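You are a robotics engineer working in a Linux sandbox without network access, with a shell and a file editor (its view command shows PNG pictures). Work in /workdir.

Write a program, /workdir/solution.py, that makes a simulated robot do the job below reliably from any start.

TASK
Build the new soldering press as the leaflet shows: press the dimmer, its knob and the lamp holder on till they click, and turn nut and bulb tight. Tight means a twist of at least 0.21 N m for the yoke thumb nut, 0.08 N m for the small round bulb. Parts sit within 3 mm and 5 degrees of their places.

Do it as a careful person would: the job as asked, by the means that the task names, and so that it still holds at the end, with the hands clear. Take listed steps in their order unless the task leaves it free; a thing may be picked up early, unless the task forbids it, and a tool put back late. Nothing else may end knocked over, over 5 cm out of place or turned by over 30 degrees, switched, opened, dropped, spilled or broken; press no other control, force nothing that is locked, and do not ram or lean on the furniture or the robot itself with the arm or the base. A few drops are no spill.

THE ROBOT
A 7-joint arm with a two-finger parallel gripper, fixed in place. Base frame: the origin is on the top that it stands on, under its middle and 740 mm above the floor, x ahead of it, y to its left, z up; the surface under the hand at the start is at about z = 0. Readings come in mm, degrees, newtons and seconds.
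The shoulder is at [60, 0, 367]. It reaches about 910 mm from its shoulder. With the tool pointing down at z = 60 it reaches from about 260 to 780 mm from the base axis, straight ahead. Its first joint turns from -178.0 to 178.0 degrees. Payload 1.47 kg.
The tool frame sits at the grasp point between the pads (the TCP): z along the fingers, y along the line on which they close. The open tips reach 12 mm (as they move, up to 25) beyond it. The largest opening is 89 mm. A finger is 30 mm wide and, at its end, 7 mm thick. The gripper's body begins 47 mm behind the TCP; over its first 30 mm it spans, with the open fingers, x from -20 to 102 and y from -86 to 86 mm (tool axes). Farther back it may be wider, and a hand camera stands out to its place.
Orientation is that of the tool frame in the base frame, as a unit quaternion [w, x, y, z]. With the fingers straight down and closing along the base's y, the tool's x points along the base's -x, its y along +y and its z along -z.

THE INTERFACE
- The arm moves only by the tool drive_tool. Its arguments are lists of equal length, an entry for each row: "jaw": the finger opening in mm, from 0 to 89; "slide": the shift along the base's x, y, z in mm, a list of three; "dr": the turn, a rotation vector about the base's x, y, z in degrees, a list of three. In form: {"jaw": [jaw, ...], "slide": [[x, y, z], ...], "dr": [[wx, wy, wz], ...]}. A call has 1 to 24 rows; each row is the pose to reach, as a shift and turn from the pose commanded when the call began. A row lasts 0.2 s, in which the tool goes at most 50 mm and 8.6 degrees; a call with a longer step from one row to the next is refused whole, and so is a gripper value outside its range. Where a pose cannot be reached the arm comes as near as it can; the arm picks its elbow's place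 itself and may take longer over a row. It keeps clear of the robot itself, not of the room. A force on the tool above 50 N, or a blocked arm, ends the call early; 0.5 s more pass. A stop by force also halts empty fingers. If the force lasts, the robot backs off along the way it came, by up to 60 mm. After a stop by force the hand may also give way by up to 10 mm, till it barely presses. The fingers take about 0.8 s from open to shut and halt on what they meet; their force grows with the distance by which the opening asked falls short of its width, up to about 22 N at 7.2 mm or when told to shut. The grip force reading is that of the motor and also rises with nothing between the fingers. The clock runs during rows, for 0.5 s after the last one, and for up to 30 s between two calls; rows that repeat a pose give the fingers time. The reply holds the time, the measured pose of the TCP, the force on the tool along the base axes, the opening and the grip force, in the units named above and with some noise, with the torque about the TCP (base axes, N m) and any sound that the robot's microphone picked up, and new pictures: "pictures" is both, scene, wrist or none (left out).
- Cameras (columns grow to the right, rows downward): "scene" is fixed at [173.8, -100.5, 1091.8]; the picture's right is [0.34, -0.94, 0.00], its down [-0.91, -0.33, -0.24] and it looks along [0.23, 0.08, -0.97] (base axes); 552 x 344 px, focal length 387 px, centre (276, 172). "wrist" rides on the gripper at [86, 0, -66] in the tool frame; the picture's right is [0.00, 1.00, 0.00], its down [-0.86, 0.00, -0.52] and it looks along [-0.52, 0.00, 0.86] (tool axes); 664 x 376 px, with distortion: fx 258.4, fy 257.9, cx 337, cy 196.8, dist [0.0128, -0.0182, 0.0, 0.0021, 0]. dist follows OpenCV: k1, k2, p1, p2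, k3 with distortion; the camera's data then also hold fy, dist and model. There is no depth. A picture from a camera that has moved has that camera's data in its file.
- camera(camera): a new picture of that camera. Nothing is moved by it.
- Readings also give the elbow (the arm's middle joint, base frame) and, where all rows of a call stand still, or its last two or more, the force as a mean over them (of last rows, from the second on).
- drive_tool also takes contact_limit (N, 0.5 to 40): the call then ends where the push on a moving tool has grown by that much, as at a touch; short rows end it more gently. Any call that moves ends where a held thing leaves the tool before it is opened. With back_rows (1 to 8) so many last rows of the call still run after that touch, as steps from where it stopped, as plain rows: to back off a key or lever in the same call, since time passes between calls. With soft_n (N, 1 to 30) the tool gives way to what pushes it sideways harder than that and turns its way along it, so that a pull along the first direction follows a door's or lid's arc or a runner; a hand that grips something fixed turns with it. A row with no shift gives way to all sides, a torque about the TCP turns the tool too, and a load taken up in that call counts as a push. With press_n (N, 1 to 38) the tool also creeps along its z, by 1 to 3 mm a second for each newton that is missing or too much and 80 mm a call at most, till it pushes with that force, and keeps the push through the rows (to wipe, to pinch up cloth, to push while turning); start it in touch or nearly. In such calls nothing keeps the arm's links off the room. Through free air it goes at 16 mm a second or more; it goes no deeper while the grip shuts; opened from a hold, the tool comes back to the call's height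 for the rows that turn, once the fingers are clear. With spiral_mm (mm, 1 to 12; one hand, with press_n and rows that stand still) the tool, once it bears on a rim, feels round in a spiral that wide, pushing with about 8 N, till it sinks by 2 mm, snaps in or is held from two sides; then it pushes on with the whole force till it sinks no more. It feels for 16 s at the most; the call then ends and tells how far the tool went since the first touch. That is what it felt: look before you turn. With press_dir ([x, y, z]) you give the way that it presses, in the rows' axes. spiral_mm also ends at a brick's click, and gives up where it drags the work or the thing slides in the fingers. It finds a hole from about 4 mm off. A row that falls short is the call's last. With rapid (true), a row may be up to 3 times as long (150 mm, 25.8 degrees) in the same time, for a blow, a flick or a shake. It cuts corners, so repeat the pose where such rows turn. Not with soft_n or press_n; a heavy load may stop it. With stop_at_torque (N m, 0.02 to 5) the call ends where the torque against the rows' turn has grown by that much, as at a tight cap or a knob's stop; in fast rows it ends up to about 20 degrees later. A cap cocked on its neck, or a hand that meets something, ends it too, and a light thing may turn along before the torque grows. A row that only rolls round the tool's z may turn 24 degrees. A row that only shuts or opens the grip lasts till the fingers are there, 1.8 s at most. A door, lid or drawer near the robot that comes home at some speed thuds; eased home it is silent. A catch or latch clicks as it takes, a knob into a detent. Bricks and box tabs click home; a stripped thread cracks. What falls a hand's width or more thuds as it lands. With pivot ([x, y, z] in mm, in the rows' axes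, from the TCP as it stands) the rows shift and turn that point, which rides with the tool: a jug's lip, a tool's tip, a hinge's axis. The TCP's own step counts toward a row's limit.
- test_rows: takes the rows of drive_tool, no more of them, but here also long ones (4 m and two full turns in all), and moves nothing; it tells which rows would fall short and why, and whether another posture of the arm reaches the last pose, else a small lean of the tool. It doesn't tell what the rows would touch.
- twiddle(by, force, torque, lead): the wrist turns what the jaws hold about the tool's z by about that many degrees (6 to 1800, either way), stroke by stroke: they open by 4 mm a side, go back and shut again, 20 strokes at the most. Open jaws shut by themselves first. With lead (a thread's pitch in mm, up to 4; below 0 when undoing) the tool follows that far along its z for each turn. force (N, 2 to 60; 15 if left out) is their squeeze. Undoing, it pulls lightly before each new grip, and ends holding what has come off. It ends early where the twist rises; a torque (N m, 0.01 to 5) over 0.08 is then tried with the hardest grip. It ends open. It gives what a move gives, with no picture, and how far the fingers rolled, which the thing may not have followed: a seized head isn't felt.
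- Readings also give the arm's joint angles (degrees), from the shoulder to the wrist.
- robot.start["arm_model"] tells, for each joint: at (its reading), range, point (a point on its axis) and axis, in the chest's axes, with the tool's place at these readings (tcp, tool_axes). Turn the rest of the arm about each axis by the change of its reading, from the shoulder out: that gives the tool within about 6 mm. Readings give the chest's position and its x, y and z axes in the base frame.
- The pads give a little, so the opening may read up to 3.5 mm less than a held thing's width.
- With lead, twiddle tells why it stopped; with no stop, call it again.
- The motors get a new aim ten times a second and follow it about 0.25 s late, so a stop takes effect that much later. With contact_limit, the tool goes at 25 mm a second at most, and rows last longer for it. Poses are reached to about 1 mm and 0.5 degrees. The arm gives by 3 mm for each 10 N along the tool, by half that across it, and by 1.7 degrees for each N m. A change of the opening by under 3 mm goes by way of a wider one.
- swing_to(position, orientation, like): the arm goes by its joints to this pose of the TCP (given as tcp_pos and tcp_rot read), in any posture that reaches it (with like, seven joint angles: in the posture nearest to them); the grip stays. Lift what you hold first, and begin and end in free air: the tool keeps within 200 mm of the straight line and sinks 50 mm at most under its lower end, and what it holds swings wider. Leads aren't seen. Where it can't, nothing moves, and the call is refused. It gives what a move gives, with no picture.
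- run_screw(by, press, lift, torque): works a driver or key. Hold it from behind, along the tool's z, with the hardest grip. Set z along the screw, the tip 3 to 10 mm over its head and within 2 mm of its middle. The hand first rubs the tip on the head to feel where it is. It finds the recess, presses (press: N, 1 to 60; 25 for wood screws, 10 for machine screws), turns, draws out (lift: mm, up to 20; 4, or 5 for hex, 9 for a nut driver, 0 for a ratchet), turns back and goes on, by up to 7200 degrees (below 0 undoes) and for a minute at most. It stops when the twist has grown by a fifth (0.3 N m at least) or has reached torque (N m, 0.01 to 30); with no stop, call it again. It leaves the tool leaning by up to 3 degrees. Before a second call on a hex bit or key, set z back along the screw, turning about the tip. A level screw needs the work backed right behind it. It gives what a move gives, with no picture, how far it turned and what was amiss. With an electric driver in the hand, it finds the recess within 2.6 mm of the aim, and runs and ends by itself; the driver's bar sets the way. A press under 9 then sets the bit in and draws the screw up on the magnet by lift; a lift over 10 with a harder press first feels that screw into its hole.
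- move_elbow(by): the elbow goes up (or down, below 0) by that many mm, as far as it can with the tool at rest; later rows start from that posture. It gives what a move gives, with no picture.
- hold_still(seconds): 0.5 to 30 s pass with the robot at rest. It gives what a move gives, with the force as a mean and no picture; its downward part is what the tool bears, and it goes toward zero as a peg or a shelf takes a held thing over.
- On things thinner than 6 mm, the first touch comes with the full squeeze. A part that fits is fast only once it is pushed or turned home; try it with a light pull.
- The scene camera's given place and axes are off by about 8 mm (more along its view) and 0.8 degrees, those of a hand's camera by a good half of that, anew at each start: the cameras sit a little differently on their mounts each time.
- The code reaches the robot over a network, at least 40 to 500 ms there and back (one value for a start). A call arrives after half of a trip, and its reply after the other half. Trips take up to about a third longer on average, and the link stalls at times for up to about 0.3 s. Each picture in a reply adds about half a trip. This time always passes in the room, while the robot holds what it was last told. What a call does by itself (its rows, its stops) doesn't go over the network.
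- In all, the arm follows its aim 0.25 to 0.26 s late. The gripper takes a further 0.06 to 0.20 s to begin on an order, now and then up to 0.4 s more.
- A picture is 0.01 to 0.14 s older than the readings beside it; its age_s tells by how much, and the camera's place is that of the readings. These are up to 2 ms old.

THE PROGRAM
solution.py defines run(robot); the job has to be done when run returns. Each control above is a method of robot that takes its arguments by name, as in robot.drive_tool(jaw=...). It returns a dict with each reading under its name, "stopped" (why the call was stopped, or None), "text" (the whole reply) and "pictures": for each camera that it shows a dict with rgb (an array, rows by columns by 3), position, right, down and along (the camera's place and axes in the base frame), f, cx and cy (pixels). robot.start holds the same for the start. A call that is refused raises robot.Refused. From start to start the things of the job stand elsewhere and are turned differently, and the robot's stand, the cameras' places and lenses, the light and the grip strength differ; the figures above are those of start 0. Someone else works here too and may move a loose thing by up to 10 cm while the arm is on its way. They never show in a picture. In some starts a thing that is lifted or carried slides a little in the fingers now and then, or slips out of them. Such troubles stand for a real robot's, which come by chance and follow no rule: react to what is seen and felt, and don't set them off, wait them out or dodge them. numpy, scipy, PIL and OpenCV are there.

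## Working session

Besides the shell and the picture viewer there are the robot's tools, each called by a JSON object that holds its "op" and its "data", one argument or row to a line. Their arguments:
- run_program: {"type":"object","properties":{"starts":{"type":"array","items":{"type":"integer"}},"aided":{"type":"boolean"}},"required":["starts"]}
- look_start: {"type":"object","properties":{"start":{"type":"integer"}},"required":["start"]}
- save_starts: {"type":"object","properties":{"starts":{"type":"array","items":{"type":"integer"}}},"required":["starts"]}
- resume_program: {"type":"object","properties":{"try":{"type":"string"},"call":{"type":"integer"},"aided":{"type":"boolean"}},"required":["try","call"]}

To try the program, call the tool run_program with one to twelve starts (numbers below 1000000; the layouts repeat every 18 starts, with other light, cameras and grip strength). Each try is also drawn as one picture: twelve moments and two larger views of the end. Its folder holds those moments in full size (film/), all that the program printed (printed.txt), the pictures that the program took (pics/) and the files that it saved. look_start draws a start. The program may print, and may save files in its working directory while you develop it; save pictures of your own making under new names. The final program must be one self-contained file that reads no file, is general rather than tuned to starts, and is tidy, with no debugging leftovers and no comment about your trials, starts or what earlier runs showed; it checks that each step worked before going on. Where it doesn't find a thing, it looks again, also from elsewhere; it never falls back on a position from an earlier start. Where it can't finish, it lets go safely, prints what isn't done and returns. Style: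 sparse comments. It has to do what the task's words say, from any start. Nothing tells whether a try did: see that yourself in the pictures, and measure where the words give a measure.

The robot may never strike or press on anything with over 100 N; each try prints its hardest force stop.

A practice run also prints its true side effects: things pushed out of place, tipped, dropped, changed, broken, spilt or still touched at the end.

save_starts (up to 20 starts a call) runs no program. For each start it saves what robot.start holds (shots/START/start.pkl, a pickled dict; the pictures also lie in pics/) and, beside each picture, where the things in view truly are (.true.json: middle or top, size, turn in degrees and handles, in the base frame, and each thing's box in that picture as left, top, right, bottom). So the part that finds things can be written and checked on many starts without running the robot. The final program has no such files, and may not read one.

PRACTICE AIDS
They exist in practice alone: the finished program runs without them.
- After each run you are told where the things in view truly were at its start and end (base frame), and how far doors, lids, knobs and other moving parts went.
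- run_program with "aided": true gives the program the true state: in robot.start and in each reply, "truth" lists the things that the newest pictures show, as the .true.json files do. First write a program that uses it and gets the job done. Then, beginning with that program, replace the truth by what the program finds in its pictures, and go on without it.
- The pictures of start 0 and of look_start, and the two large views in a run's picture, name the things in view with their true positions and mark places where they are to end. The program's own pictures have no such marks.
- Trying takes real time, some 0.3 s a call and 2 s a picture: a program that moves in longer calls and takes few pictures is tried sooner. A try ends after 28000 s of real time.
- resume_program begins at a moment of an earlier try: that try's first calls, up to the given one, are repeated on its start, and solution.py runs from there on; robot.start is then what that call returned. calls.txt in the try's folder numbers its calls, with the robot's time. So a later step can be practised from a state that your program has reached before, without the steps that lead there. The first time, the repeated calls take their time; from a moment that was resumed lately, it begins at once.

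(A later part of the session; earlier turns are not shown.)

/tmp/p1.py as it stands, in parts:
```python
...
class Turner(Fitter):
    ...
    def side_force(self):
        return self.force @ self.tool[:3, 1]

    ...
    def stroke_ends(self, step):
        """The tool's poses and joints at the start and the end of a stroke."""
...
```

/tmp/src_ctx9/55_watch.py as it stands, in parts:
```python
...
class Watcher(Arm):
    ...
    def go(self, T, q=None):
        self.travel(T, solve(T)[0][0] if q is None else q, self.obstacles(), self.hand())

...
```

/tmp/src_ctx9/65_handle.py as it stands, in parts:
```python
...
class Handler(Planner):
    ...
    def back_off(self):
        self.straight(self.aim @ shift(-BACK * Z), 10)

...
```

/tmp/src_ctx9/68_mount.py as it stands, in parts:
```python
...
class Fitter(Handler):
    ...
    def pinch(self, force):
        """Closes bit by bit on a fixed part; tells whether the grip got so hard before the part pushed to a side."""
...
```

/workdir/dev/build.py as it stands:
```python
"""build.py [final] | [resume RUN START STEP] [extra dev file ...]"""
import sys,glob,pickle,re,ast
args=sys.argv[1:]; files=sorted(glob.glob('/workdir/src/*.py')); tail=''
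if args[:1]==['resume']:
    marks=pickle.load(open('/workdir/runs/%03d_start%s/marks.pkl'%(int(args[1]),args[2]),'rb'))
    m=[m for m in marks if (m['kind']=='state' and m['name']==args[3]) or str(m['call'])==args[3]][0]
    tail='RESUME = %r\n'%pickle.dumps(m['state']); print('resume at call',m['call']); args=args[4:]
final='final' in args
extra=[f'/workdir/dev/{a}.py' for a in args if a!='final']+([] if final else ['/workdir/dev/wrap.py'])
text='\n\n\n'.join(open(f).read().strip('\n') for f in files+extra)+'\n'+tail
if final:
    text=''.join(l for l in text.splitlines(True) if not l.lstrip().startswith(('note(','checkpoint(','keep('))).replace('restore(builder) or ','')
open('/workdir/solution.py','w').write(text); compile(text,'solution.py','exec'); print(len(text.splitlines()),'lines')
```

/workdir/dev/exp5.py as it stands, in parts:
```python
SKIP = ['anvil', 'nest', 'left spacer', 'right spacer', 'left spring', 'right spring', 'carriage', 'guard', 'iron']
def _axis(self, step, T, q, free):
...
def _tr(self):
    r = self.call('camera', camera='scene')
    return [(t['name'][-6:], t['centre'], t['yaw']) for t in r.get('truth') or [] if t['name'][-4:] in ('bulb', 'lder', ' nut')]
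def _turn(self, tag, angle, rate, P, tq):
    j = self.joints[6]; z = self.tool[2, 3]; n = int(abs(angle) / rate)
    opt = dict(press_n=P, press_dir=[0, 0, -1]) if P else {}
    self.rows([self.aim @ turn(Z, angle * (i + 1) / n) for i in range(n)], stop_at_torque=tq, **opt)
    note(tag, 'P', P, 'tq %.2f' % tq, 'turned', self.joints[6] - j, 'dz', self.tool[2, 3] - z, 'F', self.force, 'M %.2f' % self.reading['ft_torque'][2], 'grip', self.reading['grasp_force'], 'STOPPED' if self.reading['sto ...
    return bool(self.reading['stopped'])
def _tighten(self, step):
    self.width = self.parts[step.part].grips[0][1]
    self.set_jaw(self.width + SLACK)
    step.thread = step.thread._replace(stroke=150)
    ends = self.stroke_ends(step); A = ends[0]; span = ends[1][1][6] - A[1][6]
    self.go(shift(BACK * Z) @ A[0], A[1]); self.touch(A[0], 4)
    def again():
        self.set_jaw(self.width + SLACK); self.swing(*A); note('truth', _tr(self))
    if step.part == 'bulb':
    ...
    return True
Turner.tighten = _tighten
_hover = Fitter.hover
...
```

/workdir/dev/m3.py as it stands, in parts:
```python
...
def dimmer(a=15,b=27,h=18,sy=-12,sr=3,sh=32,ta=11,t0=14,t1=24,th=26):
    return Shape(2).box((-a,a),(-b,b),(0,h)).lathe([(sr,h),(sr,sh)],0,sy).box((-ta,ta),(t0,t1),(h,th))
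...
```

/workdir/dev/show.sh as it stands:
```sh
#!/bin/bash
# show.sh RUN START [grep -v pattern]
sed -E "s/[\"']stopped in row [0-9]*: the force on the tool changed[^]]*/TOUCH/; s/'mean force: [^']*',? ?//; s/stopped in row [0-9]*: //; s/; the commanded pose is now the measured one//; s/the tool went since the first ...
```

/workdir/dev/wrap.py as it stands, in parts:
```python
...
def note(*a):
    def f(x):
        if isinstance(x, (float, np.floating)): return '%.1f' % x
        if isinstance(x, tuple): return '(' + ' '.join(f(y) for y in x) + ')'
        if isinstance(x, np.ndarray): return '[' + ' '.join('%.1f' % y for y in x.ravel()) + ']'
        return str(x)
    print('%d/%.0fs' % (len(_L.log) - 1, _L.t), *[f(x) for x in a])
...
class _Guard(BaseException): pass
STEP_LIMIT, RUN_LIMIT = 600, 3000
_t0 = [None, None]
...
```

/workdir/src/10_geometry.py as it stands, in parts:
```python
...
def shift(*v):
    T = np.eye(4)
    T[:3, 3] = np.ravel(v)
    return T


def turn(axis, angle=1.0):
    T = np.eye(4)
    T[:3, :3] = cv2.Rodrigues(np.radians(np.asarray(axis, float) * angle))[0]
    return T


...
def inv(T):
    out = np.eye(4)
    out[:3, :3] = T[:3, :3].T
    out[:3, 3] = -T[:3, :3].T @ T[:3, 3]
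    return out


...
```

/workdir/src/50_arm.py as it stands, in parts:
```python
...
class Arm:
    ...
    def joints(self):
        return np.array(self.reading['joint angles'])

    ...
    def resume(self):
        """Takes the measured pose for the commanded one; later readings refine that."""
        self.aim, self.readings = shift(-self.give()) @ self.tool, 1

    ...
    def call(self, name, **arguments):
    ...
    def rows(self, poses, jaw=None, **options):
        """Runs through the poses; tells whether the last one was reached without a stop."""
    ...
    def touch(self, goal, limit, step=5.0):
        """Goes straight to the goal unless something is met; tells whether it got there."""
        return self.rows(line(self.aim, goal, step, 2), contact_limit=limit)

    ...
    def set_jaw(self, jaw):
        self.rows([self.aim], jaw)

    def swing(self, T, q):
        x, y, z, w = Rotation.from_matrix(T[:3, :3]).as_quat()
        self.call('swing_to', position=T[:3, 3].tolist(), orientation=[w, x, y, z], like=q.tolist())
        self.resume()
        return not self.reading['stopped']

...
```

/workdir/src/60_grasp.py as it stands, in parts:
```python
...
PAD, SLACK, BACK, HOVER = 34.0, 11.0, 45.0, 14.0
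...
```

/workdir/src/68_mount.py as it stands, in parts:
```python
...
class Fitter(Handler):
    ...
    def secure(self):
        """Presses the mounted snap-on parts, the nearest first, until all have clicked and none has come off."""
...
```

```bash
cd /workdir; for s in 0 7 8 16; do echo "-- $s"; bash dev/show.sh 25 $s "refit\|in hand\|held\|before\|closed\|close \|plan\|  at\|found\|ease\|seated" 210 | awk '/===== knob/{p=1} p' | sed -E "s/\/[0-9]*s//; s/^([0-9]+) STOP.*//; s/'//g; s/\.0([],)])/\1/g" | grep -v '^$' ; done | cut -c1-210 | head -150
```

```text
-- 0
66 ===== knob
103 HEARD snap in drive_tool
103 tips at [-0.1 -0.3 0.6] [0.2 -0.1 0.7]
110 ===== holder
133 HEARD snap in drive_tool
133 press 3 [-0.6 0.3 2.2] snaps 3 pops 0
139 ===== bulb
186 HEARD pop in drive_tool
186 run P 3 tq 0.10 turned 141.3 dz -1.3 F [0.8 1.1 3.4] M -0.01 grip 21.9 
189 truth [(mb nut, [341, -141, 8], -97), (holder, [432, -102, 43], -70)]
193 run P 6 tq 0.10 turned 140.4 dz -1.5 F [-1.2 0.3 5.5] M 0.00 grip 21.7 
196 truth [(mb nut, [341, -141, 8], -97), (holder, [432, -102, 43], -73)]
200 run P 6 tq 0.10 turned 140.7 dz -1.4 F [-2.1 1.6 8.5] M 0.03 grip 22.1 
203 truth [(mb nut, [341, -141, 8], -97), (holder, [432, -101, 43], -74)]
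207 run P 10 tq 0.10 turned 139.9 dz -1.7 F [-2.2 1.7 10.6] M 0.01 grip 22.0 
210 truth [(mb nut, [341, -141, 8], -97), (holder, [433, -101, 43], -75)]
214 run P 10 tq 0.10 turned 140.0 dz -1.4 F [-1.8 1.5 10.6] M 0.05 grip 21.4 
217 truth [(mb nut, [341, -141, 8], -97), (holder, [432, -102, 43], -106)]
221 run P 10 tq 0.10 turned 93.1 dz 0.3 F [-0.9 0.6 -0.1] M 0.02 grip 22.3 STOPPED
224 truth [(mb nut, [341, -141, 8], -97), (holder, [433, -101, 43], 159)]
227 ladder P 8 tq 0.07 turned 22.1 dz 0.0 F [-1.9 1.1 8.7] M 0.09 grip 21.4 
230 truth [(mb nut, [341, -141, 8], -97), (holder, [433, -101, 43], 135)]
233 ladder P 12 tq 0.07 turned 1.3 dz 0.1 F [-0.4 0.4 0.8] M -0.01 grip 22.1 STOPPED
235 ladder P 12 tq 0.10 turned 1.6 dz 0.2 F [-0.7 0.5 0.7] M 0.00 grip 21.2 STOPPED
237 ladder P 12 tq 0.13 turned 23.5 dz 0.4 F [-2.8 0.1 11.2] M 0.03 grip 21.8 
240 truth [(mb nut, [341, -141, 8], -97), (holder, [432, -101, 44], 111)]
243 ladder P 16 tq 0.07 turned -0.1 dz 0.1 F [-0.3 -0.4 1.3] M -0.02 grip 22.2 STOPPED
245 ladder P 16 tq 0.10 turned 1.8 dz 0.5 F [-1.0 0.3 3.1] M 0.01 grip 21.6 STOPPED
247 ladder P 16 tq 0.13 turned 16.7 dz 0.3 F [-0.6 0.8 0.8] M 0.01 grip 21.9 STOPPED
249 ladder P 16 tq 0.17 turned 12.9 dz 0.3 F [-2.5 -0.8 0.5] M 0.04 grip 21.5 STOPPED
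253 truth [(mb nut, [341, -141, 8], -97), (holder, [432, -101, 44], 88)]
256 ladder P 20 tq 0.07 turned 0.7 dz 0.5 F [-1.2 -0.4 2.7] M 0.00 grip 21.8 STOPPED
258 ladder P 20 tq 0.10 turned 1.8 dz 0.4 F [-0.7 0.0 1.7] M 0.00 grip 21.8 STOPPED
260 ladder P 20 tq 0.13 turned 3.4 dz 0.2 F [-1.0 -0.5 2] M 0.01 grip 21.7 STOPPED
262 ladder P 20 tq 0.17 turned 9.8 dz 0.2 F [-1.4 -0.1 2] M -0.02 grip 21.0 STOPPED
266 truth [(mb nut, [341, -141, 8], -97), (holder, [432, -101, 44], 82)]
267 press again holder slant 40
275 HEARD snap in drive_tool
275 press 3 [-1.1 0.4 2.4] snaps 4 pops 1
282 ===== left rod
312 ===== right rod
342 ===== yoke
376 ===== nut
420 twiddle fingers rolled: 1130.0 | strokes: 7 [0.5 0.3 -3.4] 153.4 [(mb nut, [440, 23, 224], 165), (holder, [432, -101, 43], 82)]
422 twiddle fingers rolled: 900.0 | strokes: 6 [0.0 -0.0 -4.8] 153.2 [(mb nut, [440, 23, 220], -17), (holder, [433, -101, 43], 82)]
424 twiddle fingers rolled: 135.0 | strokes: 3 | stopped: the twist at the wrist rose to the torque asked for [0.2 0.2 -4.8] 58.4 [(mb nut, [440, 23, 220], -162), (holder, [433, -101, 43]
427 truth [(mb nut, [440, 23, 220], -162), (holder, [433, -101, 43], 83)]
429 ladder P 0 tq 0.15 turned 0.9 dz 0.0 F [0.7 0.3 -0.4] M -0.17 grip 21.7 STOPPED
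432 truth [(mb nut, [440, 23, 220], -162), (holder, [433, -101, 43], 83)]
434 ladder P 0 tq 0.22 turned 16.6 dz -0.1 F [0.9 -0.1 0.2] M 0.06 grip 21.7 STOPPED
437 truth [(mb nut, [440, 23, 220], -162), (holder, [433, -101, 43], 83)]
439 ladder P 0 tq 0.28 turned 16.3 dz 0.0 F [0.6 0.2 -0.2] M -0.21 grip 22.5 STOPPED
442 truth [(mb nut, [440, 23, 220], -162), (holder, [433, -101, 43], 83)]
444 ladder P 0 tq 0.34 turned 16.5 dz 0.1 F [-0.5 0.4 1.1] M -0.11 grip 21.6 STOPPED
447 truth [(mb nut, [440, 23, 220], -162), (holder, [433, -101, 43], 83)]
449 ladder P 0 tq 0.42 turned 39.4 dz -0.1 F [-1.4 -0.7 0] M 0.05 grip 22.2 
452 truth [(mb nut, [440, 23, 220], -163), (holder, [433, -101, 43], 83)]
Not done: anvil, nest, left spacer, right spacer, left spring, right spring, carriage, guard, iron
-- 7
66 ===== knob
102 HEARD snap in drive_tool
102 tips at [-0.7 0.8 1.2] [-1.0 -0.8 -0.3]
108 ===== holder
146 HEARD snap in drive_tool
154 ===== bulb
210 HEARD pop in drive_tool
212 run P 3 tq 0.10 turned 141.1 dz -0.8 F [-1.2 1.1 2.4] M -0.01 grip 25.4 
215 truth [(mb nut, [341, 75, 8], -148), (holder, [430, 169, 43], 13)]
219 run P 6 tq 0.10 turned 140.4 dz -1.5 F [-0.5 -0.5 5.1] M 0.03 grip 25.0 
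222 truth [(mb nut, [341, 75, 8], -148), (holder, [429, 169, 43], 10)]
226 run P 6 tq 0.10 turned 140.4 dz -1.4 F [-1.5 -0.3 6.3] M 0.01 grip 24.7 
229 truth [(mb nut, [341, 75, 8], -148), (holder, [429, 169, 43], 9)]
233 run P 10 tq 0.10 turned 139.8 dz -1.5 F [-2.6 -1.1 9.5] M 0.00 grip 24.8 
236 truth [(mb nut, [341, 75, 8], -148), (holder, [429, 169, 43], 8)]
240 run P 10 tq 0.10 turned 139.4 dz -1.3 F [-3.4 -0.6 10.3] M 0.09 grip 24.8 
243 truth [(mb nut, [341, 75, 8], -148), (holder, [429, 169, 43], -3)]
247 run P 10 tq 0.10 turned 139.6 dz 0.0 F [-3.6 -0.3 9.1] M 0.04 grip 25.1 
250 truth [(mb nut, [341, 75, 8], -148), (holder, [429, 169, 43], -147)]
254 run P 14 tq 0.10 turned 4.0 dz 0.8 F [-0.9 -0.5 2.5] M -0.02 grip 24.9 STOPPED
257 truth [(mb nut, [341, 75, 8], -148), (holder, [430, 169, 44], -148)]
260 ladder P 8 tq 0.07 turned 3.3 dz 0.1 F [-0.3 0.2 0.1] M 0.02 grip 24.6 STOPPED
262 ladder P 8 tq 0.10 turned 21.9 dz 0.1 F [-3.1 -1.0 8.6] M 0.06 grip 24.8 
265 truth [(mb nut, [341, 75, 8], -148), (holder, [429, 169, 43], -174)]
268 ladder P 12 tq 0.07 turned 2.3 dz 0.2 F [-0.7 0.6 0.5] M -0.02 grip 24.9 STOPPED
270 ladder P 12 tq 0.10 turned 2.1 dz 0.0 F [0.1 -0.4 1.2] M 0.01 grip 24.3 STOPPED
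272 ladder P 12 tq 0.13 turned 22.7 dz 0.2 F [-4.4 -2.7 12.4] M 0.03 grip 24.6 
275 truth [(mb nut, [341, 75, 8], -148), (holder, [429, 169, 44], 162)]
278 ladder P 16 tq 0.07 turned 1.1 dz -0.3 F [-0.8 0.0 0.2] M 0.02 grip 24.8 STOPPED
280 ladder P 16 tq 0.10 turned 2.3 dz 0.3 F [-0.4 -0.6 1.9] M -0.01 grip 24.3 STOPPED
282 ladder P 16 tq 0.13 turned 2.6 dz 0.3 F [-0.9 -0.8 1.4] M -0.01 grip 24.7 STOPPED
284 ladder P 16 tq 0.17 turned 13.9 dz 0.2 F [0.2 -0.8 1.6] M -0.01 grip 24.8 STOPPED
288 truth [(mb nut, [341, 75, 8], -148), (holder, [429, 169, 44], 153)]
291 ladder P 20 tq 0.07 turned 0.9 dz 0.2 F [-0.7 0.9 1.3] M 0.03 grip 24.5 STOPPED
293 ladder P 20 tq 0.10 turned 2.1 dz 0.5 F [-0.1 0.2 2.6] M 0.03 grip 25.3 STOPPED
295 ladder P 20 tq 0.13 turned 2.7 dz 0.3 F [-0.5 -0.1 2.5] M -0.01 grip 24.8 STOPPED
297 ladder P 20 tq 0.17 turned 8.8 dz -0.1 F [-1.0 0.3 2.6] M 0.04 grip 24.6 STOPPED
301 truth [(mb nut, [341, 75, 8], -148), (holder, [430, 169, 44], 158)]
302 press again holder slant 40
313 HEARD snap in drive_tool
313 press 3 [-2.0 0.1 2.4] snaps 4 pops 1
320 ===== left rod
355 ===== right rod
389 ===== yoke
423 ===== nut
474 twiddle fingers rolled: 1140.0 | strokes: 7 [0.4 0.1 -4.5] 161.8 [(mb nut, [553, 161, 224], 91), (holder, [429, 169, 43], 158)]
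476 twiddle fingers rolled: 890.0 | strokes: 6 [0.3 0.4 -4.7] 153.5 [(mb nut, [553, 161, 220], -79), (holder, [429, 169, 43], 158)]
478 twiddle fingers rolled: 134.0 | strokes: 3 | stopped: the twist at the wrist rose to the torque asked for [0.4 -0.7 -4.5] 79.4 [(mb nut, [553, 161, 220], 133), (holder, [429, 169, 43]
481 truth [(mb nut, [553, 161, 220], 133), (holder, [429, 169, 43], 158)]
483 ladder P 0 tq 0.15 turned 4.4 dz 0.0 F [-0.3 1.3 0] M -0.22 grip 25.1 STOPPED
486 truth [(mb nut, [553, 161, 220], 133), (holder, [429, 169, 43], 158)]
488 ladder P 0 tq 0.22 turned 4.8 dz 0.0 F [-0.9 0.1 0] M -0.17 grip 25.1 STOPPED
491 truth [(mb nut, [553, 161, 220], 133), (holder, [429, 169, 43], 158)]
493 ladder P 0 tq 0.28 turned 6.1 dz -0.1 F [0.4 0.4 -0.4] M -0.14 grip 25.0 STOPPED
496 truth [(mb nut, [553, 161, 220], 133), (holder, [429, 169, 43], 158)]
498 ladder P 0 tq 0.34 turned 6.3 dz 0.0 F [-0.2 -0.2 -0.3] M -0.15 grip 24.9 STOPPED
501 truth [(mb nut, [553, 161, 220], 133), (holder, [429, 169, 43], 158)]
503 ladder P 0 tq 0.42 turned 38.4 dz -0.4 F [-2.6 0.1 1.4] M 0.17 grip 26.1 
506 truth [(mb nut, [553, 161, 220], 132), (holder, [429, 169, 43], 158)]
Not done: anvil, nest, left spacer, right spacer, left spring, right spring, carriage, guard, iron
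-- 8
76 ===== knob
116 tips at [0.3 0.4 -0] [0.3 0.4 1.2]
117 HEARD snap in drive_tool
117 press 3 [-0.5 -0.8 2.6] [0.3 0.7 -1.1] snaps 2 pops 0
123 ===== holder
148 HEARD snap in drive_tool
155 ===== bulb
208 HEARD pop in drive_tool
210 run P 3 tq 0.10 turned 149.8 dz -1.2 F [-0.3 -0.1 0.2] M 0.00 grip 27.4 
213 truth [(mb nut, [349, 190, 8], -38), (holder, [233, 274, 43], 90)]
217 run P 6 tq 0.10 turned 150.4 dz -1.7 F [0.6 -2.3 4.7] M 0.01 grip 27.8 
220 truth [(mb nut, [349, 190, 8], -38), (holder, [234, 274, 43], 89)]
224 run P 6 tq 0.10 turned 149.2 dz -1.2 F [-0.9 -1.5 5.4] M 0.02 grip 27.9 
227 truth [(mb nut, [349, 190, 8], -38), (holder, [234, 274, 43], 88)]
231 run P 10 tq 0.10 turned 149.4 dz -1.8 F [-2.0 -1.4 10.1] M 0.02 grip 28.0 
234 truth [(mb nut, [349, 190, 8], -38), (holder, [234, 273, 43], 88)]
238 run P 10 tq 0.10 turned 148.7 dz -1.2 F [-1.8 -1.5 10.3] M 0.04 grip 27.8 
241 truth [(mb nut, [349, 190, 8], -38), (holder, [234, 274, 43], 65)]
245 run P 10 tq 0.10 turned 149.7 dz -0.2 F [-1.1 -3.3 10.7] M 0.11 grip 28.4 
248 truth [(mb nut, [349, 190, 8], -38), (holder, [234, 273, 43], -83)]
252 run P 14 tq 0.10 turned 4.6 dz 0.1 F [-0.1 -0.6 -0.1] M -0.05 grip 27.6 STOPPED
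255 truth [(mb nut, [349, 190, 8], -38), (holder, [234, 274, 43], -85)]
258 ladder P 8 tq 0.07 turned 2.2 dz 0.1 F [-0.2 0.0 0.8] M 0.01 grip 27.5 STOPPED
260 ladder P 8 tq 0.10 turned 23.7 dz 0.0 F [-1.0 -3.5 9.1] M 0.07 grip 27.9 
263 truth [(mb nut, [349, 190, 8], -38), (holder, [234, 274, 43], -111)]
266 ladder P 12 tq 0.07 turned 2.5 dz 0.1 F [-0.3 -0.1 0.7] M -0.02 grip 28.2 STOPPED
268 ladder P 12 tq 0.10 turned 4.1 dz 0.2 F [0.4 -0.7 0.7] M -0.03 grip 27.9 STOPPED
270 ladder P 12 tq 0.13 turned 24.1 dz 0.0 F [-2.7 -4.8 12] M 0.07 grip 27.8 
273 truth [(mb nut, [349, 190, 8], -38), (holder, [234, 273, 44], -136)]
```

```bash
cd /workdir; bash dev/show.sh 25 16 "refit\|in hand\|held\|before\|closed\|close \|plan\|  at\|found\|ease\|seated\|truth\|ladder\|STOP " 170 | awk '/===== knob/{p=1} p'| head -30;  grep -E "twiddle|HEARD" runs/025_start8/notes.txt | cut -c1-150
python - <<'E'
s=open('/workdir/dev/exp5.py').read()
i=s.index('def _tighten'); j=s.index('Turner.tighten')
s=s[:i]+'''def _land(self, goal, q):
    aim = goal
    for k in range(10):
        self.swing(aim @ turn(Z, 2 * (-1) ** k), q); self.call('hold_still', seconds=0.5); self.resume()
        miss = (inv(self.tool) @ goal)[:3, 3]
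        if abs(miss[1]) < 0.15 and abs(miss[0]) < 0.8: break
        aim = shift(0.6 * (goal - self.tool)[:3, 3] * (1, 1, 0)) @ aim
    note('landed', k + 1, miss)
def _ladder(self, P, rungs):
    out = []
    for tq in rungs:
        opt = dict(press_n=P, press_dir=[0, 0, -1]) if P else {}
        if P: self.rows([self.aim] * 4, **opt)
        j = self.joints[6]
        self.rows([self.aim @ turn(Z, -(i + 1)) for i in range(10)], stop_at_torque=tq, **opt)
        out.append('%.3f:%.1f' % (tq, self.joints[6] - j))
        if not self.reading['stopped']: out.append('free M %.2f' % self.reading['ft_torque'][2]); break
    note('UNDO', *out)
def _tighten(self, step):
    W = self.width = self.parts[step.part].grips[0][1]
    self.set_jaw(W + SLACK)
    step.thread = step.thread._replace(stroke=150)
    ends = self.stroke_ends(step); A = ends[0]; span = ends[1][1][6] - A[1][6]
    self.go(shift(BACK * Z) @ A[0], A[1]); self.touch(A[0], 4)
    if step.part == 'bulb':
        def run(angle):
            self.swing(*A); self.set_jaw(0)
            self.rows([self.aim] * 3, press_n=5, press_dir=[0, 0, -1])
            _turn(self, 'run', angle, 10, 5, 0.2)
        for k in range(6):
            run(span); self.set_jaw(W + SLACK)
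        run(30); _ladder(self, 20, (0.04, 0.06, 0.08, 0.1, 0.125)); self.set_jaw(W + SLACK)
        for k in range(6):
            run(50); self.set_jaw(W + SLACK); self.back_off(); self.secure(); self.width = W; self.set_jaw(W + SLACK)
            step.thread = step.thread._replace(stroke=10); pops = self.pops
            B = self.stroke_ends(step)[0]
            self.go(shift(BACK * Z) @ B[0], B[1]); self.touch(B[0], 4); _land(self, *B)
            if k % 2: self.pinch(5.5, W + 1.3)
            else:
                t = self.reading['t']; jaws = [W + 3.9, W + 3.9, W + 2.6, W + 1.3, W, W, W - 1.3, W - 1.3, W - 2.6, W - 2.6, W - 2.6]
                self.call('drive_tool', jaw=jaws, slide=[[0, 0, 0]] * len(jaws), dr=[[0, 0, 0]] * len(jaws)); self.jaw = jaws[-1]
                note('ramp', self.reading['t'] - t, self.opening, self.reading['grasp_force'], 'side %.2f' % self.side_force())
            note('CLOSED', 'popped' if self.pops > pops else 'ok', (inv(self.tool) @ B[0])[:3, 3])
            v = k % 3
            if self.pops == pops:
                if v == 0: _turn(self, 'plain', 8, 1, 0, 2)
                else: _turn(self, 'stop', 24, 1, 0, 0.11)
                if v == 2 and self.pops == pops: _turn(self, 'after', 5, 1, 0, 2)
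                note('NIPPED', v, 'popped' if self.pops > pops else 'ok', (inv(self.tool) @ B[0])[:3, 3])
                self.set_jaw(W + SLACK)
            self.set_jaw(0); _ladder(self, 20, (0.06, 0.08, 0.1, 0.125, 0.15, 0.18)); self.set_jaw(W + SLACK)
    else:
        for k in range(4):
            r = self.call('twiddle', by=1800, force=15, torque=0.28, lead=1.25); self.resume(); self.jaw = self.opening
            note('twiddle', r['text'].split('chest axes')[1].split('\\n', 1)[-1].replace('\\n', ' | '), _tr(self))
            if r['stopped']: break
        self.swing(*ends[1]); self.set_jaw(0); _ladder(self, 0, (0.12, 0.16, 0.2, 0.24, 0.28, 0.32, 0.36)); note(_tr(self))
        self.set_jaw(W + SLACK)
    self.back_off(); self.secure()
    return True
'''+s[j:]
s=s.replace("SKIP = ['anvil', 'nest',","SKIP = ['anvil', 'nest', 'dimmer', 'knob',")
open('/workdir/dev/exp6.py','w').write(s)
E
sed -i 's/STEP_LIMIT, RUN_LIMIT = 600, 3000/STEP_LIMIT, RUN_LIMIT = 900, 3000/' dev/wrap.py; python dev/build.py exp6 skip
```

```text
69/120s ===== knob
100/161s HEARD snap in drive_tool
100/161s tips at [0.8 -0.7 0.9] [-0.1 -0.1 -0.1]
106/166s ===== holder
134/207s HEARD snap in drive_tool
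134/207s press 3 [1.0 1.4 2.7] snaps 3 pops 0
141/214s ===== bulb
187/278s HEARD pop in drive_tool
187/278s run P 3 tq 0.10 turned 140.4 dz -1.2 F [-1.7 0.9 2.4] M 0.02 grip 22.1 
194/291s run P 6 tq 0.10 turned 139.9 dz -1.2 F [-2.3 0.9 5.6] M -0.01 grip 21.8 
201/304s run P 6 tq 0.10 turned 139.8 dz -1.3 F [-2.3 1.0 5.0] M 0.03 grip 22.3 
208/317s run P 10 tq 0.10 turned 139.3 dz -1.6 F [-1.6 1.8 9.2] M 0.00 grip 21.6 
215/331s run P 10 tq 0.10 turned 140.1 dz -1.2 F [-1.6 2.7 10.3] M 0.03 grip 22.0 
222/344s run P 10 tq 0.10 turned 67.6 dz 0.2 F [0.1 1.0 0.2] M 0.04 grip 22.1 STOPPED
269/407s press again holder slant 40
279/424s HEARD snap in drive_tool
279/424s press 3 [1.1 -0.8 2.8] snaps 4 pops 1
286/431s ===== left rod
326/486s ===== right rod
361/536s ===== yoke
397/583s ===== nut
454/717s twiddle fingers rolled: 1140.0 | strokes: 7 [-0.3 0.0 -4.7] 155.9 [('mb nut', [455.0, -327.0, 224.0], -106.0), ('holder', [373.0, -234.0, 43.0], 74.0)]
456/777s twiddle fingers rolled: 900.0 | strokes: 6 [-0.3 0.0 -4.7] 155.6 [('mb nut', [455.0, -327.0, 220.0], 80.0), ('holder', [373.0, -234.0, 43.0], 74.0)]
458/800s twiddle fingers rolled: 136.0 | strokes: 3 | stopped: the twist at the wrist rose to the torque asked for [-0.3 0.4 -4.3] 63.1 [('mb nut', [455.0, -327.0, 220.0]
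Not done: anvil, nest, left spacer, right spacer, left spring, right spring, carriage, guard, iron
70/118s HEARD snap in drive_tool
117/177s HEARD snap in drive_tool
148/222s HEARD snap in drive_tool
208/310s HEARD pop in drive_tool
309/485s HEARD snap in drive_tool
452/746s twiddle fingers rolled: 1130.0 | strokes: 7 [0.1 0.1 -4.2] 156.6 [('mb nut', [327.0, 355.0, 224.0], -88.0), ('holder', [234.0, 273.0, 43.0], 
454/808s twiddle fingers rolled: 890.0 | strokes: 6 [0.4 0.4 -5.3] 146.7 [('mb nut', [327.0, 355.0, 220.0], 103.0), ('holder', [234.0, 273.0, 43.0], -
456/832s twiddle fingers rolled: 134.0 | strokes: 3 | stopped: the twist at the wrist rose to the torque asked for [1.1 -0.1 -5.3] 67.4 [('mb nut', [3
2272 lines
```

{"op": "run_program", "data": {
  "starts": [0,7,8,16,1,4]
}}

```text
start 0: the program ran to its end; ended at 1724 s after 1092 calls; force stops 1, the hardest at 59 N; side effects: none; picture: runs/026_start0/film.png
truly, at the start (base frame, mm): pegged anvil middle [452.0, -175.0, 19.0], turned -51.0 degrees; plug nest middle [540.0, -206.0, 6.0], turned 63.0 degrees; guide rod middle [284.0, 242.0, 103.0], turned -47.0 degrees; nylon spacer middle [193.0, 156.0, 43.0], turned -47.0 degrees; return spring middle [237.0, 197.0, 50.0], turned -47.0 degrees; guide rod middle [322.0, 201.0, 103.0], turned -47.0 degrees; nylon spacer middle [231.0, 115.0, 43.0], turned -47.0 degrees; return spring middle [275.0, 156.0, 50.0], turned -47.0 degrees; pine carriage middle [487.0, 119.0, 17.0], turned -34.0 degrees; top yoke middle [598.0, 5.0, 6.0], turned -6.0 degrees; heat guard middle [530.0, -129.0, 16.0], turned -160.0 degrees; press iron middle [357.0, 273.0, 138.0], turned -47.0 degrees; yoke thumb nut middle [341.0, -141.0, 8.0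], turned -97.0 degrees; dimmer unit middle [441.0, -282.0, 16.0], turned 96.0 degrees; heat knob middle [396.0, 178.0, 9.0], turned -141.0 degrees; plug-in lamp holder middle [535.0, -265.0, 21.0], turned -106.0 degrees
truly, at the end (base frame, mm): pegged anvil middle [459.0, -218.0, 19.0], turned -53.0 degrees; plug nest middle [544.0, -203.0, 6.0], turned 71.0 degrees; guide rod middle [384.0, -60.0, 119.0], turned 6.0 degrees; nylon spacer middle [193.0, 156.0, 43.0], turned -47.0 degrees; return spring middle [237.0, 197.0, 50.0], turned -47.0 degrees; guide rod middle [510.0, -177.0, 24.0], turned 44.0 degrees; nylon spacer middle [231.0, 115.0, 43.0], turned -47.0 degrees; return spring middle [275.0, 156.0, 50.0], turned -47.0 degrees; pine carriage middle [491.0, 118.0, 17.0], turned -29.0 degrees; top yoke middle [428.0, -80.0, 206.0], turned -54.0 degrees; heat guard middle [551.0, -170.0, 16.0], turned -159.0 degrees; press iron middle [357.0, 273.0, 138.0], turned -47.0 degrees; yoke thumb nut middle [445.0, -67.0, 220.0], turned 71.0 degrees; dimmer unit middle [441.0, -282.0, 16.0], turned 96.0 degrees; heat knob middle [396.0, 178.0, 9.0], turned -141.0 degrees; plug-in lamp holder middle [419.0, -188.0, 43.0], turned 161.0 degrees
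wall 1151 cpu 137 calls 1093
 bulb, right rod, left spacer, right spacer, left spring, right spring, carriage, yoke, guard, iron

start 7: the program ran to its end; ended at 1389 s after 723 calls; force stops 0; side effects: none; picture: runs/026_start7/film.png
truly, at the start (base frame, mm): pegged anvil middle [599.0, 78.0, 19.0], turned 145.0 degrees; plug nest middle [293.0, 167.0, 6.0], turned -110.0 degrees; guide rod middle [713.0, 379.0, 103.0], turned -141.0 degrees; nylon spacer middle [635.0, 477.0, 43.0], turned -141.0 degrees; return spring middle [672.0, 430.0, 50.0], turned -141.0 degrees; guide rod middle [669.0, 344.0, 103.0], turned -141.0 degrees; nylon spacer middle [591.0, 442.0, 43.0], turned -141.0 degrees; return spring middle [629.0, 395.0, 50.0], turned -141.0 degrees; pine carriage middle [666.0, 156.0, 17.0], turned -139.0 degrees; top yoke middle [372.0, 338.0, 6.0], turned 23.0 degrees; heat guard middle [209.0, 188.0, 16.0], turned 102.0 degrees; press iron middle [738.0, 303.0, 138.0], turned -141.0 degrees; yoke thumb nut middle [341.0, 75.0, 8.0], turned -148.0 degrees; dimmer unit middle [453.0, 11.0, 16.0], turned -100.0 degrees; heat knob middle [544.0, -18.0, 9.0], turned -79.0 degrees; plug-in lamp holder middle [526.0, 49.0, 21.0], turned 131.0 degrees
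truly, at the end (base frame, mm): pegged anvil middle [599.0, 78.0, 19.0], turned 145.0 degrees; plug nest middle [293.0, 167.0, 6.0], turned -110.0 degrees; guide rod middle [552.0, 223.0, 119.0], turned 137.0 degrees; nylon spacer middle [635.0, 477.0, 43.0], turned -141.0 degrees; return spring middle [672.0, 430.0, 50.0], turned -141.0 degrees; guide rod middle [492.0, 164.0, 119.0], turned 165.0 degrees; nylon spacer middle [591.0, 442.0, 43.0], turned -141.0 degrees; return spring middle [629.0, 395.0, 50.0], turned -141.0 degrees; pine carriage middle [666.0, 156.0, 17.0], turned -139.0 degrees; top yoke middle [539.0, 177.0, 206.0], turned -136.0 degrees; heat guard middle [209.0, 188.0, 16.0], turned 102.0 degrees; press iron middle [738.0, 303.0, 138.0], turned -141.0 degrees; yoke thumb nut middle [553.0, 161.0, 220.0], turned 134.0 degrees; dimmer unit middle [453.0, 11.0, 16.0], turned -100.0 degrees; heat knob middle [544.0, -18.0, 9.0], turned -79.0 degrees; plug-in lamp holder middle [430.0, 169.0, 43.0], turned 134.0 degrees
wall 862 cpu 88 calls 724
il, nest, dimmer, knob, left spacer, right spacer, left spring, right spring, carriage, guard, iron

start 8: the program ran to its end; ended at 1249 s after 698 calls; force stops 0; side effects: none; picture: runs/026_start8/film.png
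truly, at the start (base frame, mm): pegged anvil middle [58.0, 343.0, 19.0], turned -24.0 degrees; plug nest middle [137.0, 430.0, 6.0], turned -57.0 degrees; guide rod middle [381.0, 634.0, 103.0], turned -99.0 degrees; nylon spacer middle [257.0, 654.0, 43.0], turned -99.0 degrees; return spring middle [317.0, 644.0, 50.0], turned -99.0 degrees; guide rod middle [372.0, 579.0, 103.0], turned -99.0 degrees; nylon spacer middle [249.0, 598.0, 43.0], turned -99.0 degrees; return spring middle [308.0, 589.0, 50.0], turned -99.0 degrees; pine carriage middle [462.0, 443.0, 17.0], turned -86.0 degrees; top yoke middle [419.0, 306.0, 6.0], turned -100.0 degrees; heat guard middle [132.0, 260.0, 16.0], turned 4.0 degrees; press iron middle [451.0, 595.0, 138.0], turned -99.0 degrees; yoke thumb nut middle [349.0, 190.0, 8.0], turned -38.0 degrees; dimmer unit middle [480.0, 193.0, 16.0], turned -139.0 degrees; heat knob middle [167.0, 162.0, 9.0], turned 93.0 degrees; plug-in lamp holder middle [433.0, 28.0, 21.0], turned -161.0 degrees
truly, at the end (base frame, mm): pegged anvil middle [58.0, 343.0, 19.0], turned -24.0 degrees; plug nest middle [137.0, 430.0, 6.0], turned -57.0 degrees; guide rod middle [283.0, 398.0, 119.0], turned 120.0 degrees; nylon spacer middle [257.0, 654.0, 43.0], turned -99.0 degrees; return spring middle [317.0, 644.0, 50.0], turned -99.0 degrees; guide rod middle [281.0, 314.0, 119.0], turned -60.0 degrees; nylon spacer middle [249.0, 598.0, 43.0], turned -99.0 degrees; return spring middle [308.0, 589.0, 50.0], turned -99.0 degrees; pine carriage middle [462.0, 443.0, 17.0], turned -86.0 degrees; top yoke middle [305.0, 357.0, 206.0], turned -93.0 degrees; heat guard middle [132.0, 260.0, 16.0], turned 4.0 degrees; press iron middle [451.0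, 595.0, 138.0], turned -99.0 degrees; yoke thumb nut middle [327.0, 355.0, 220.0], turned -16.0 degrees; dimmer unit middle [480.0, 193.0, 16.0], turned -139.0 degrees; heat knob middle [167.0, 162.0, 9.0], turned 93.0 degrees; plug-in lamp holder middle [234.0, 273.0, 43.0], turned 100.0 degrees
wall 803 cpu 109 calls 699
il, nest, dimmer, knob, left spacer, right spacer, left spring, right spring, carriage, guard, iron

start 16: the program ran to its end; ended at 1141 s after 688 calls; force stops 0; side effects: none; picture: runs/026_start16/film.png
truly, at the start (base frame, mm): pegged anvil middle [372.0, -73.0, 19.0], turned 12.0 degrees; plug nest middle [462.0, -464.0, 6.0], turned -108.0 degrees; guide rod middle [742.0, -264.0, 103.0], turned -179.0 degrees; nylon spacer middle [738.0, -139.0, 43.0], turned -179.0 degrees; return spring middle [740.0, -199.0, 50.0], turned -179.0 degrees; guide rod middle [686.0, -265.0, 103.0], turned -179.0 degrees; nylon spacer middle [683.0, -140.0, 43.0], turned -179.0 degrees; return spring middle [684.0, -200.0, 50.0], turned -179.0 degrees; pine carriage middle [568.0, -430.0, 17.0], turned 85.0 degrees; top yoke middle [380.0, -431.0, 6.0], turned -87.0 degrees; heat guard middle [271.0, -51.0, 16.0], turned 60.0 degrees; press iron middle [716.0, -340.0, 138.0], turned -179.0 degrees; yoke thumb nut middle [298.0, -467.0, 8.0], turned 69.0 degrees; dimmer unit middle [129.0, -549.0, 16.0], turned -19.0 degrees; heat knob middle [281.0, -382.0, 9.0], turned 105.0 degrees; plug-in lamp holder middle [134.0, -399.0, 21.0], turned 49.0 degrees
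truly, at the end (base frame, mm): pegged anvil middle [372.0, -73.0, 19.0], turned 12.0 degrees; plug nest middle [462.0, -464.0, 6.0], turned -108.0 degrees; guide rod middle [498.0, -283.0, 119.0], turned -75.0 degrees; nylon spacer middle [738.0, -139.0, 43.0], turned -179.0 degrees; return spring middle [740.0, -199.0, 50.0], turned -179.0 degrees; guide rod middle [414.0, -281.0, 119.0], turned 15.0 degrees; nylon spacer middle [683.0, -140.0, 43.0], turned -179.0 degrees; return spring middle [684.0, -200.0, 50.0], turned -179.0 degrees; pine carriage middle [568.0, -430.0, 17.0], turned 85.0 degrees; top yoke middle [456.0, -305.0, 206.0], turned 177.0 degrees; heat guard middle [271.0, -51.0, 16.0], turned 60.0 degrees; press iron middle [716.0, -340.0, 138.0], turned -179.0 degrees; yoke thumb nut middle [455.0, -327.0, 220.0], turned 91.0 degrees; dimmer unit middle [129.0, -549.0, 16.0], turned -19.0 degrees; heat knob middle [281.0, -382.0, 9.0], turned 105.0 degrees; plug-in lamp holder middle [373.0, -234.0, 43.0], turned -27.0 degrees
wall 739 cpu 83 calls 689
il, nest, dimmer, knob, left spacer, right spacer, left spring, right spring, carriage, guard, iron

start 1: the program ran to its end; ended at 1255 s after 707 calls; force stops 0; side effects: none; picture: runs/026_start1/film.png
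truly, at the start (base frame, mm): pegged anvil middle [423.0, 245.0, 19.0], turned -123.0 degrees; plug nest middle [221.0, 64.0, 6.0], turned -156.0 degrees; guide rod middle [748.0, 254.0, 103.0], turned -131.0 degrees; nylon spacer middle [653.0, 336.0, 43.0], turned -131.0 degrees; return spring middle [699.0, 297.0, 50.0], turned -131.0 degrees; guide rod middle [712.0, 212.0, 103.0], turned -131.0 degrees; nylon spacer middle [617.0, 293.0, 43.0], turned -131.0 degrees; return spring middle [662.0, 254.0, 50.0], turned -131.0 degrees; pine carriage middle [681.0, 67.0, 17.0], turned -134.0 degrees; top yoke middle [584.0, -34.0, 6.0], turned -131.0 degrees; heat guard middle [243.0, -37.0, 16.0], turned -137.0 degrees; press iron middle [787.0, 184.0, 138.0], turned -131.0 degrees; yoke thumb nut middle [368.0, 196.0, 8.0], turned -32.0 degrees; dimmer unit middle [315.0, 156.0, 16.0], turned 24.0 degrees; heat knob middle [471.0, -59.0, 9.0], turned -144.0 degrees; plug-in lamp holder middle [562.0, -114.0, 21.0], turned 159.0 degrees
truly, at the end (base frame, mm): pegged anvil middle [423.0, 245.0, 19.0], turned -123.0 degrees; plug nest middle [221.0, 64.0, 6.0], turned -156.0 degrees; guide rod middle [552.0, 152.0, 119.0], turned -30.0 degrees; nylon spacer middle [653.0, 336.0, 43.0], turned -131.0 degrees; return spring middle [699.0, 297.0, 50.0], turned -131.0 degrees; guide rod middle [492.0, 94.0, 119.0], turned 58.0 degrees; nylon spacer middle [617.0, 293.0, 43.0], turned -131.0 degrees; return spring middle [662.0, 254.0, 50.0], turned -131.0 degrees; pine carriage middle [681.0, 67.0, 17.0], turned -134.0 degrees; top yoke middle [539.0, 106.0, 206.0], turned -137.0 degrees; heat guard middle [243.0, -37.0, 16.0], turned -137.0 degrees; press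 iron middle [787.0, 184.0, 138.0], turned -131.0 degrees; yoke thumb nut middle [553.0, 90.0, 220.0], turned 109.0 degrees; dimmer unit middle [315.0, 156.0, 16.0], turned 24.0 degrees; heat knob middle [471.0, -59.0, 9.0], turned -144.0 degrees; plug-in lamp holder middle [429.0, 98.0, 43.0], turned 166.0 degrees
wall 799 cpu 96 calls 708
il, nest, dimmer, knob, left spacer, right spacer, left spring, right spring, carriage, guard, iron

start 4: the program ran to its end; ended at 776 s after 478 calls; force stops 0; side effects: none; picture: runs/026_start4/film.png
truly, at the start (base frame, mm): pegged anvil middle [54.0, -653.0, 19.0], turned -169.0 degrees; plug nest middle [256.0, -552.0, 6.0], turned -149.0 degrees; guide rod middle [331.0, -104.0, 103.0], turned -83.0 degrees; nylon spacer middle [207.0, -120.0, 43.0], turned -83.0 degrees; return spring middle [266.0, -112.0, 50.0], turned -83.0 degrees; guide rod middle [338.0, -159.0, 103.0], turned -83.0 degrees; nylon spacer middle [214.0, -175.0, 43.0], turned -83.0 degrees; return spring middle [273.0, -168.0, 50.0], turned -83.0 degrees; pine carriage middle [390.0, -320.0, 17.0], turned -139.0 degrees; top yoke middle [20.0, -396.0, 6.0], turned 0.0 degrees; heat guard middle [192.0, -675.0, 16.0], turned 174.0 degrees; press iron middle [408.0, -122.0, 138.0], turned -83.0 degrees; yoke thumb nut middle [346.0, -462.0, 8.0], turned -19.0 degrees; dimmer unit middle [174.0, -567.0, 16.0], turned -49.0 degrees; heat knob middle [366.0, -515.0, 9.0], turned -62.0 degrees; plug-in lamp holder middle [110.0, -481.0, 21.0], turned -91.0 degrees
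truly, at the end (base frame, mm): pegged anvil middle [54.0, -653.0, 19.0], turned -169.0 degrees; plug nest middle [267.0, -553.0, 6.0], turned -149.0 degrees; guide rod middle [331.0, -104.0, 103.0], turned -83.0 degrees; nylon spacer middle [207.0, -120.0, 43.0], turned -83.0 degrees; return spring middle [266.0, -112.0, 50.0], turned -83.0 degrees; guide rod middle [338.0, -159.0, 103.0], turned -83.0 degrees; nylon spacer middle [214.0, -175.0, 43.0], turned -83.0 degrees; return spring middle [273.0, -168.0, 50.0], turned -83.0 degrees; pine carriage middle [390.0, -320.0, 17.0], turned -139.0 degrees; top yoke middle [20.0, -396.0, 6.0], turned 0.0 degrees; heat guard middle [192.0, -675.0, 16.0], turned 174.0 degrees; press iron middle [408.0, -122.0, 138.0], turned -83.0 degrees; yoke thumb nut middle [346.0, -462.0, 8.0], turned -19.0 degrees; dimmer unit middle [172.0, -570.0, 16.0], turned -52.0 degrees; heat knob middle [366.0, -515.0, 9.0], turned -62.0 degrees; plug-in lamp holder middle [223.0, -515.0, 36.0], turned -119.0 degrees
wall 494 cpu 74 calls 479
, right rod, left spacer, right spacer, left spring, right spring, carriage, yoke, nut, guard, iron
```

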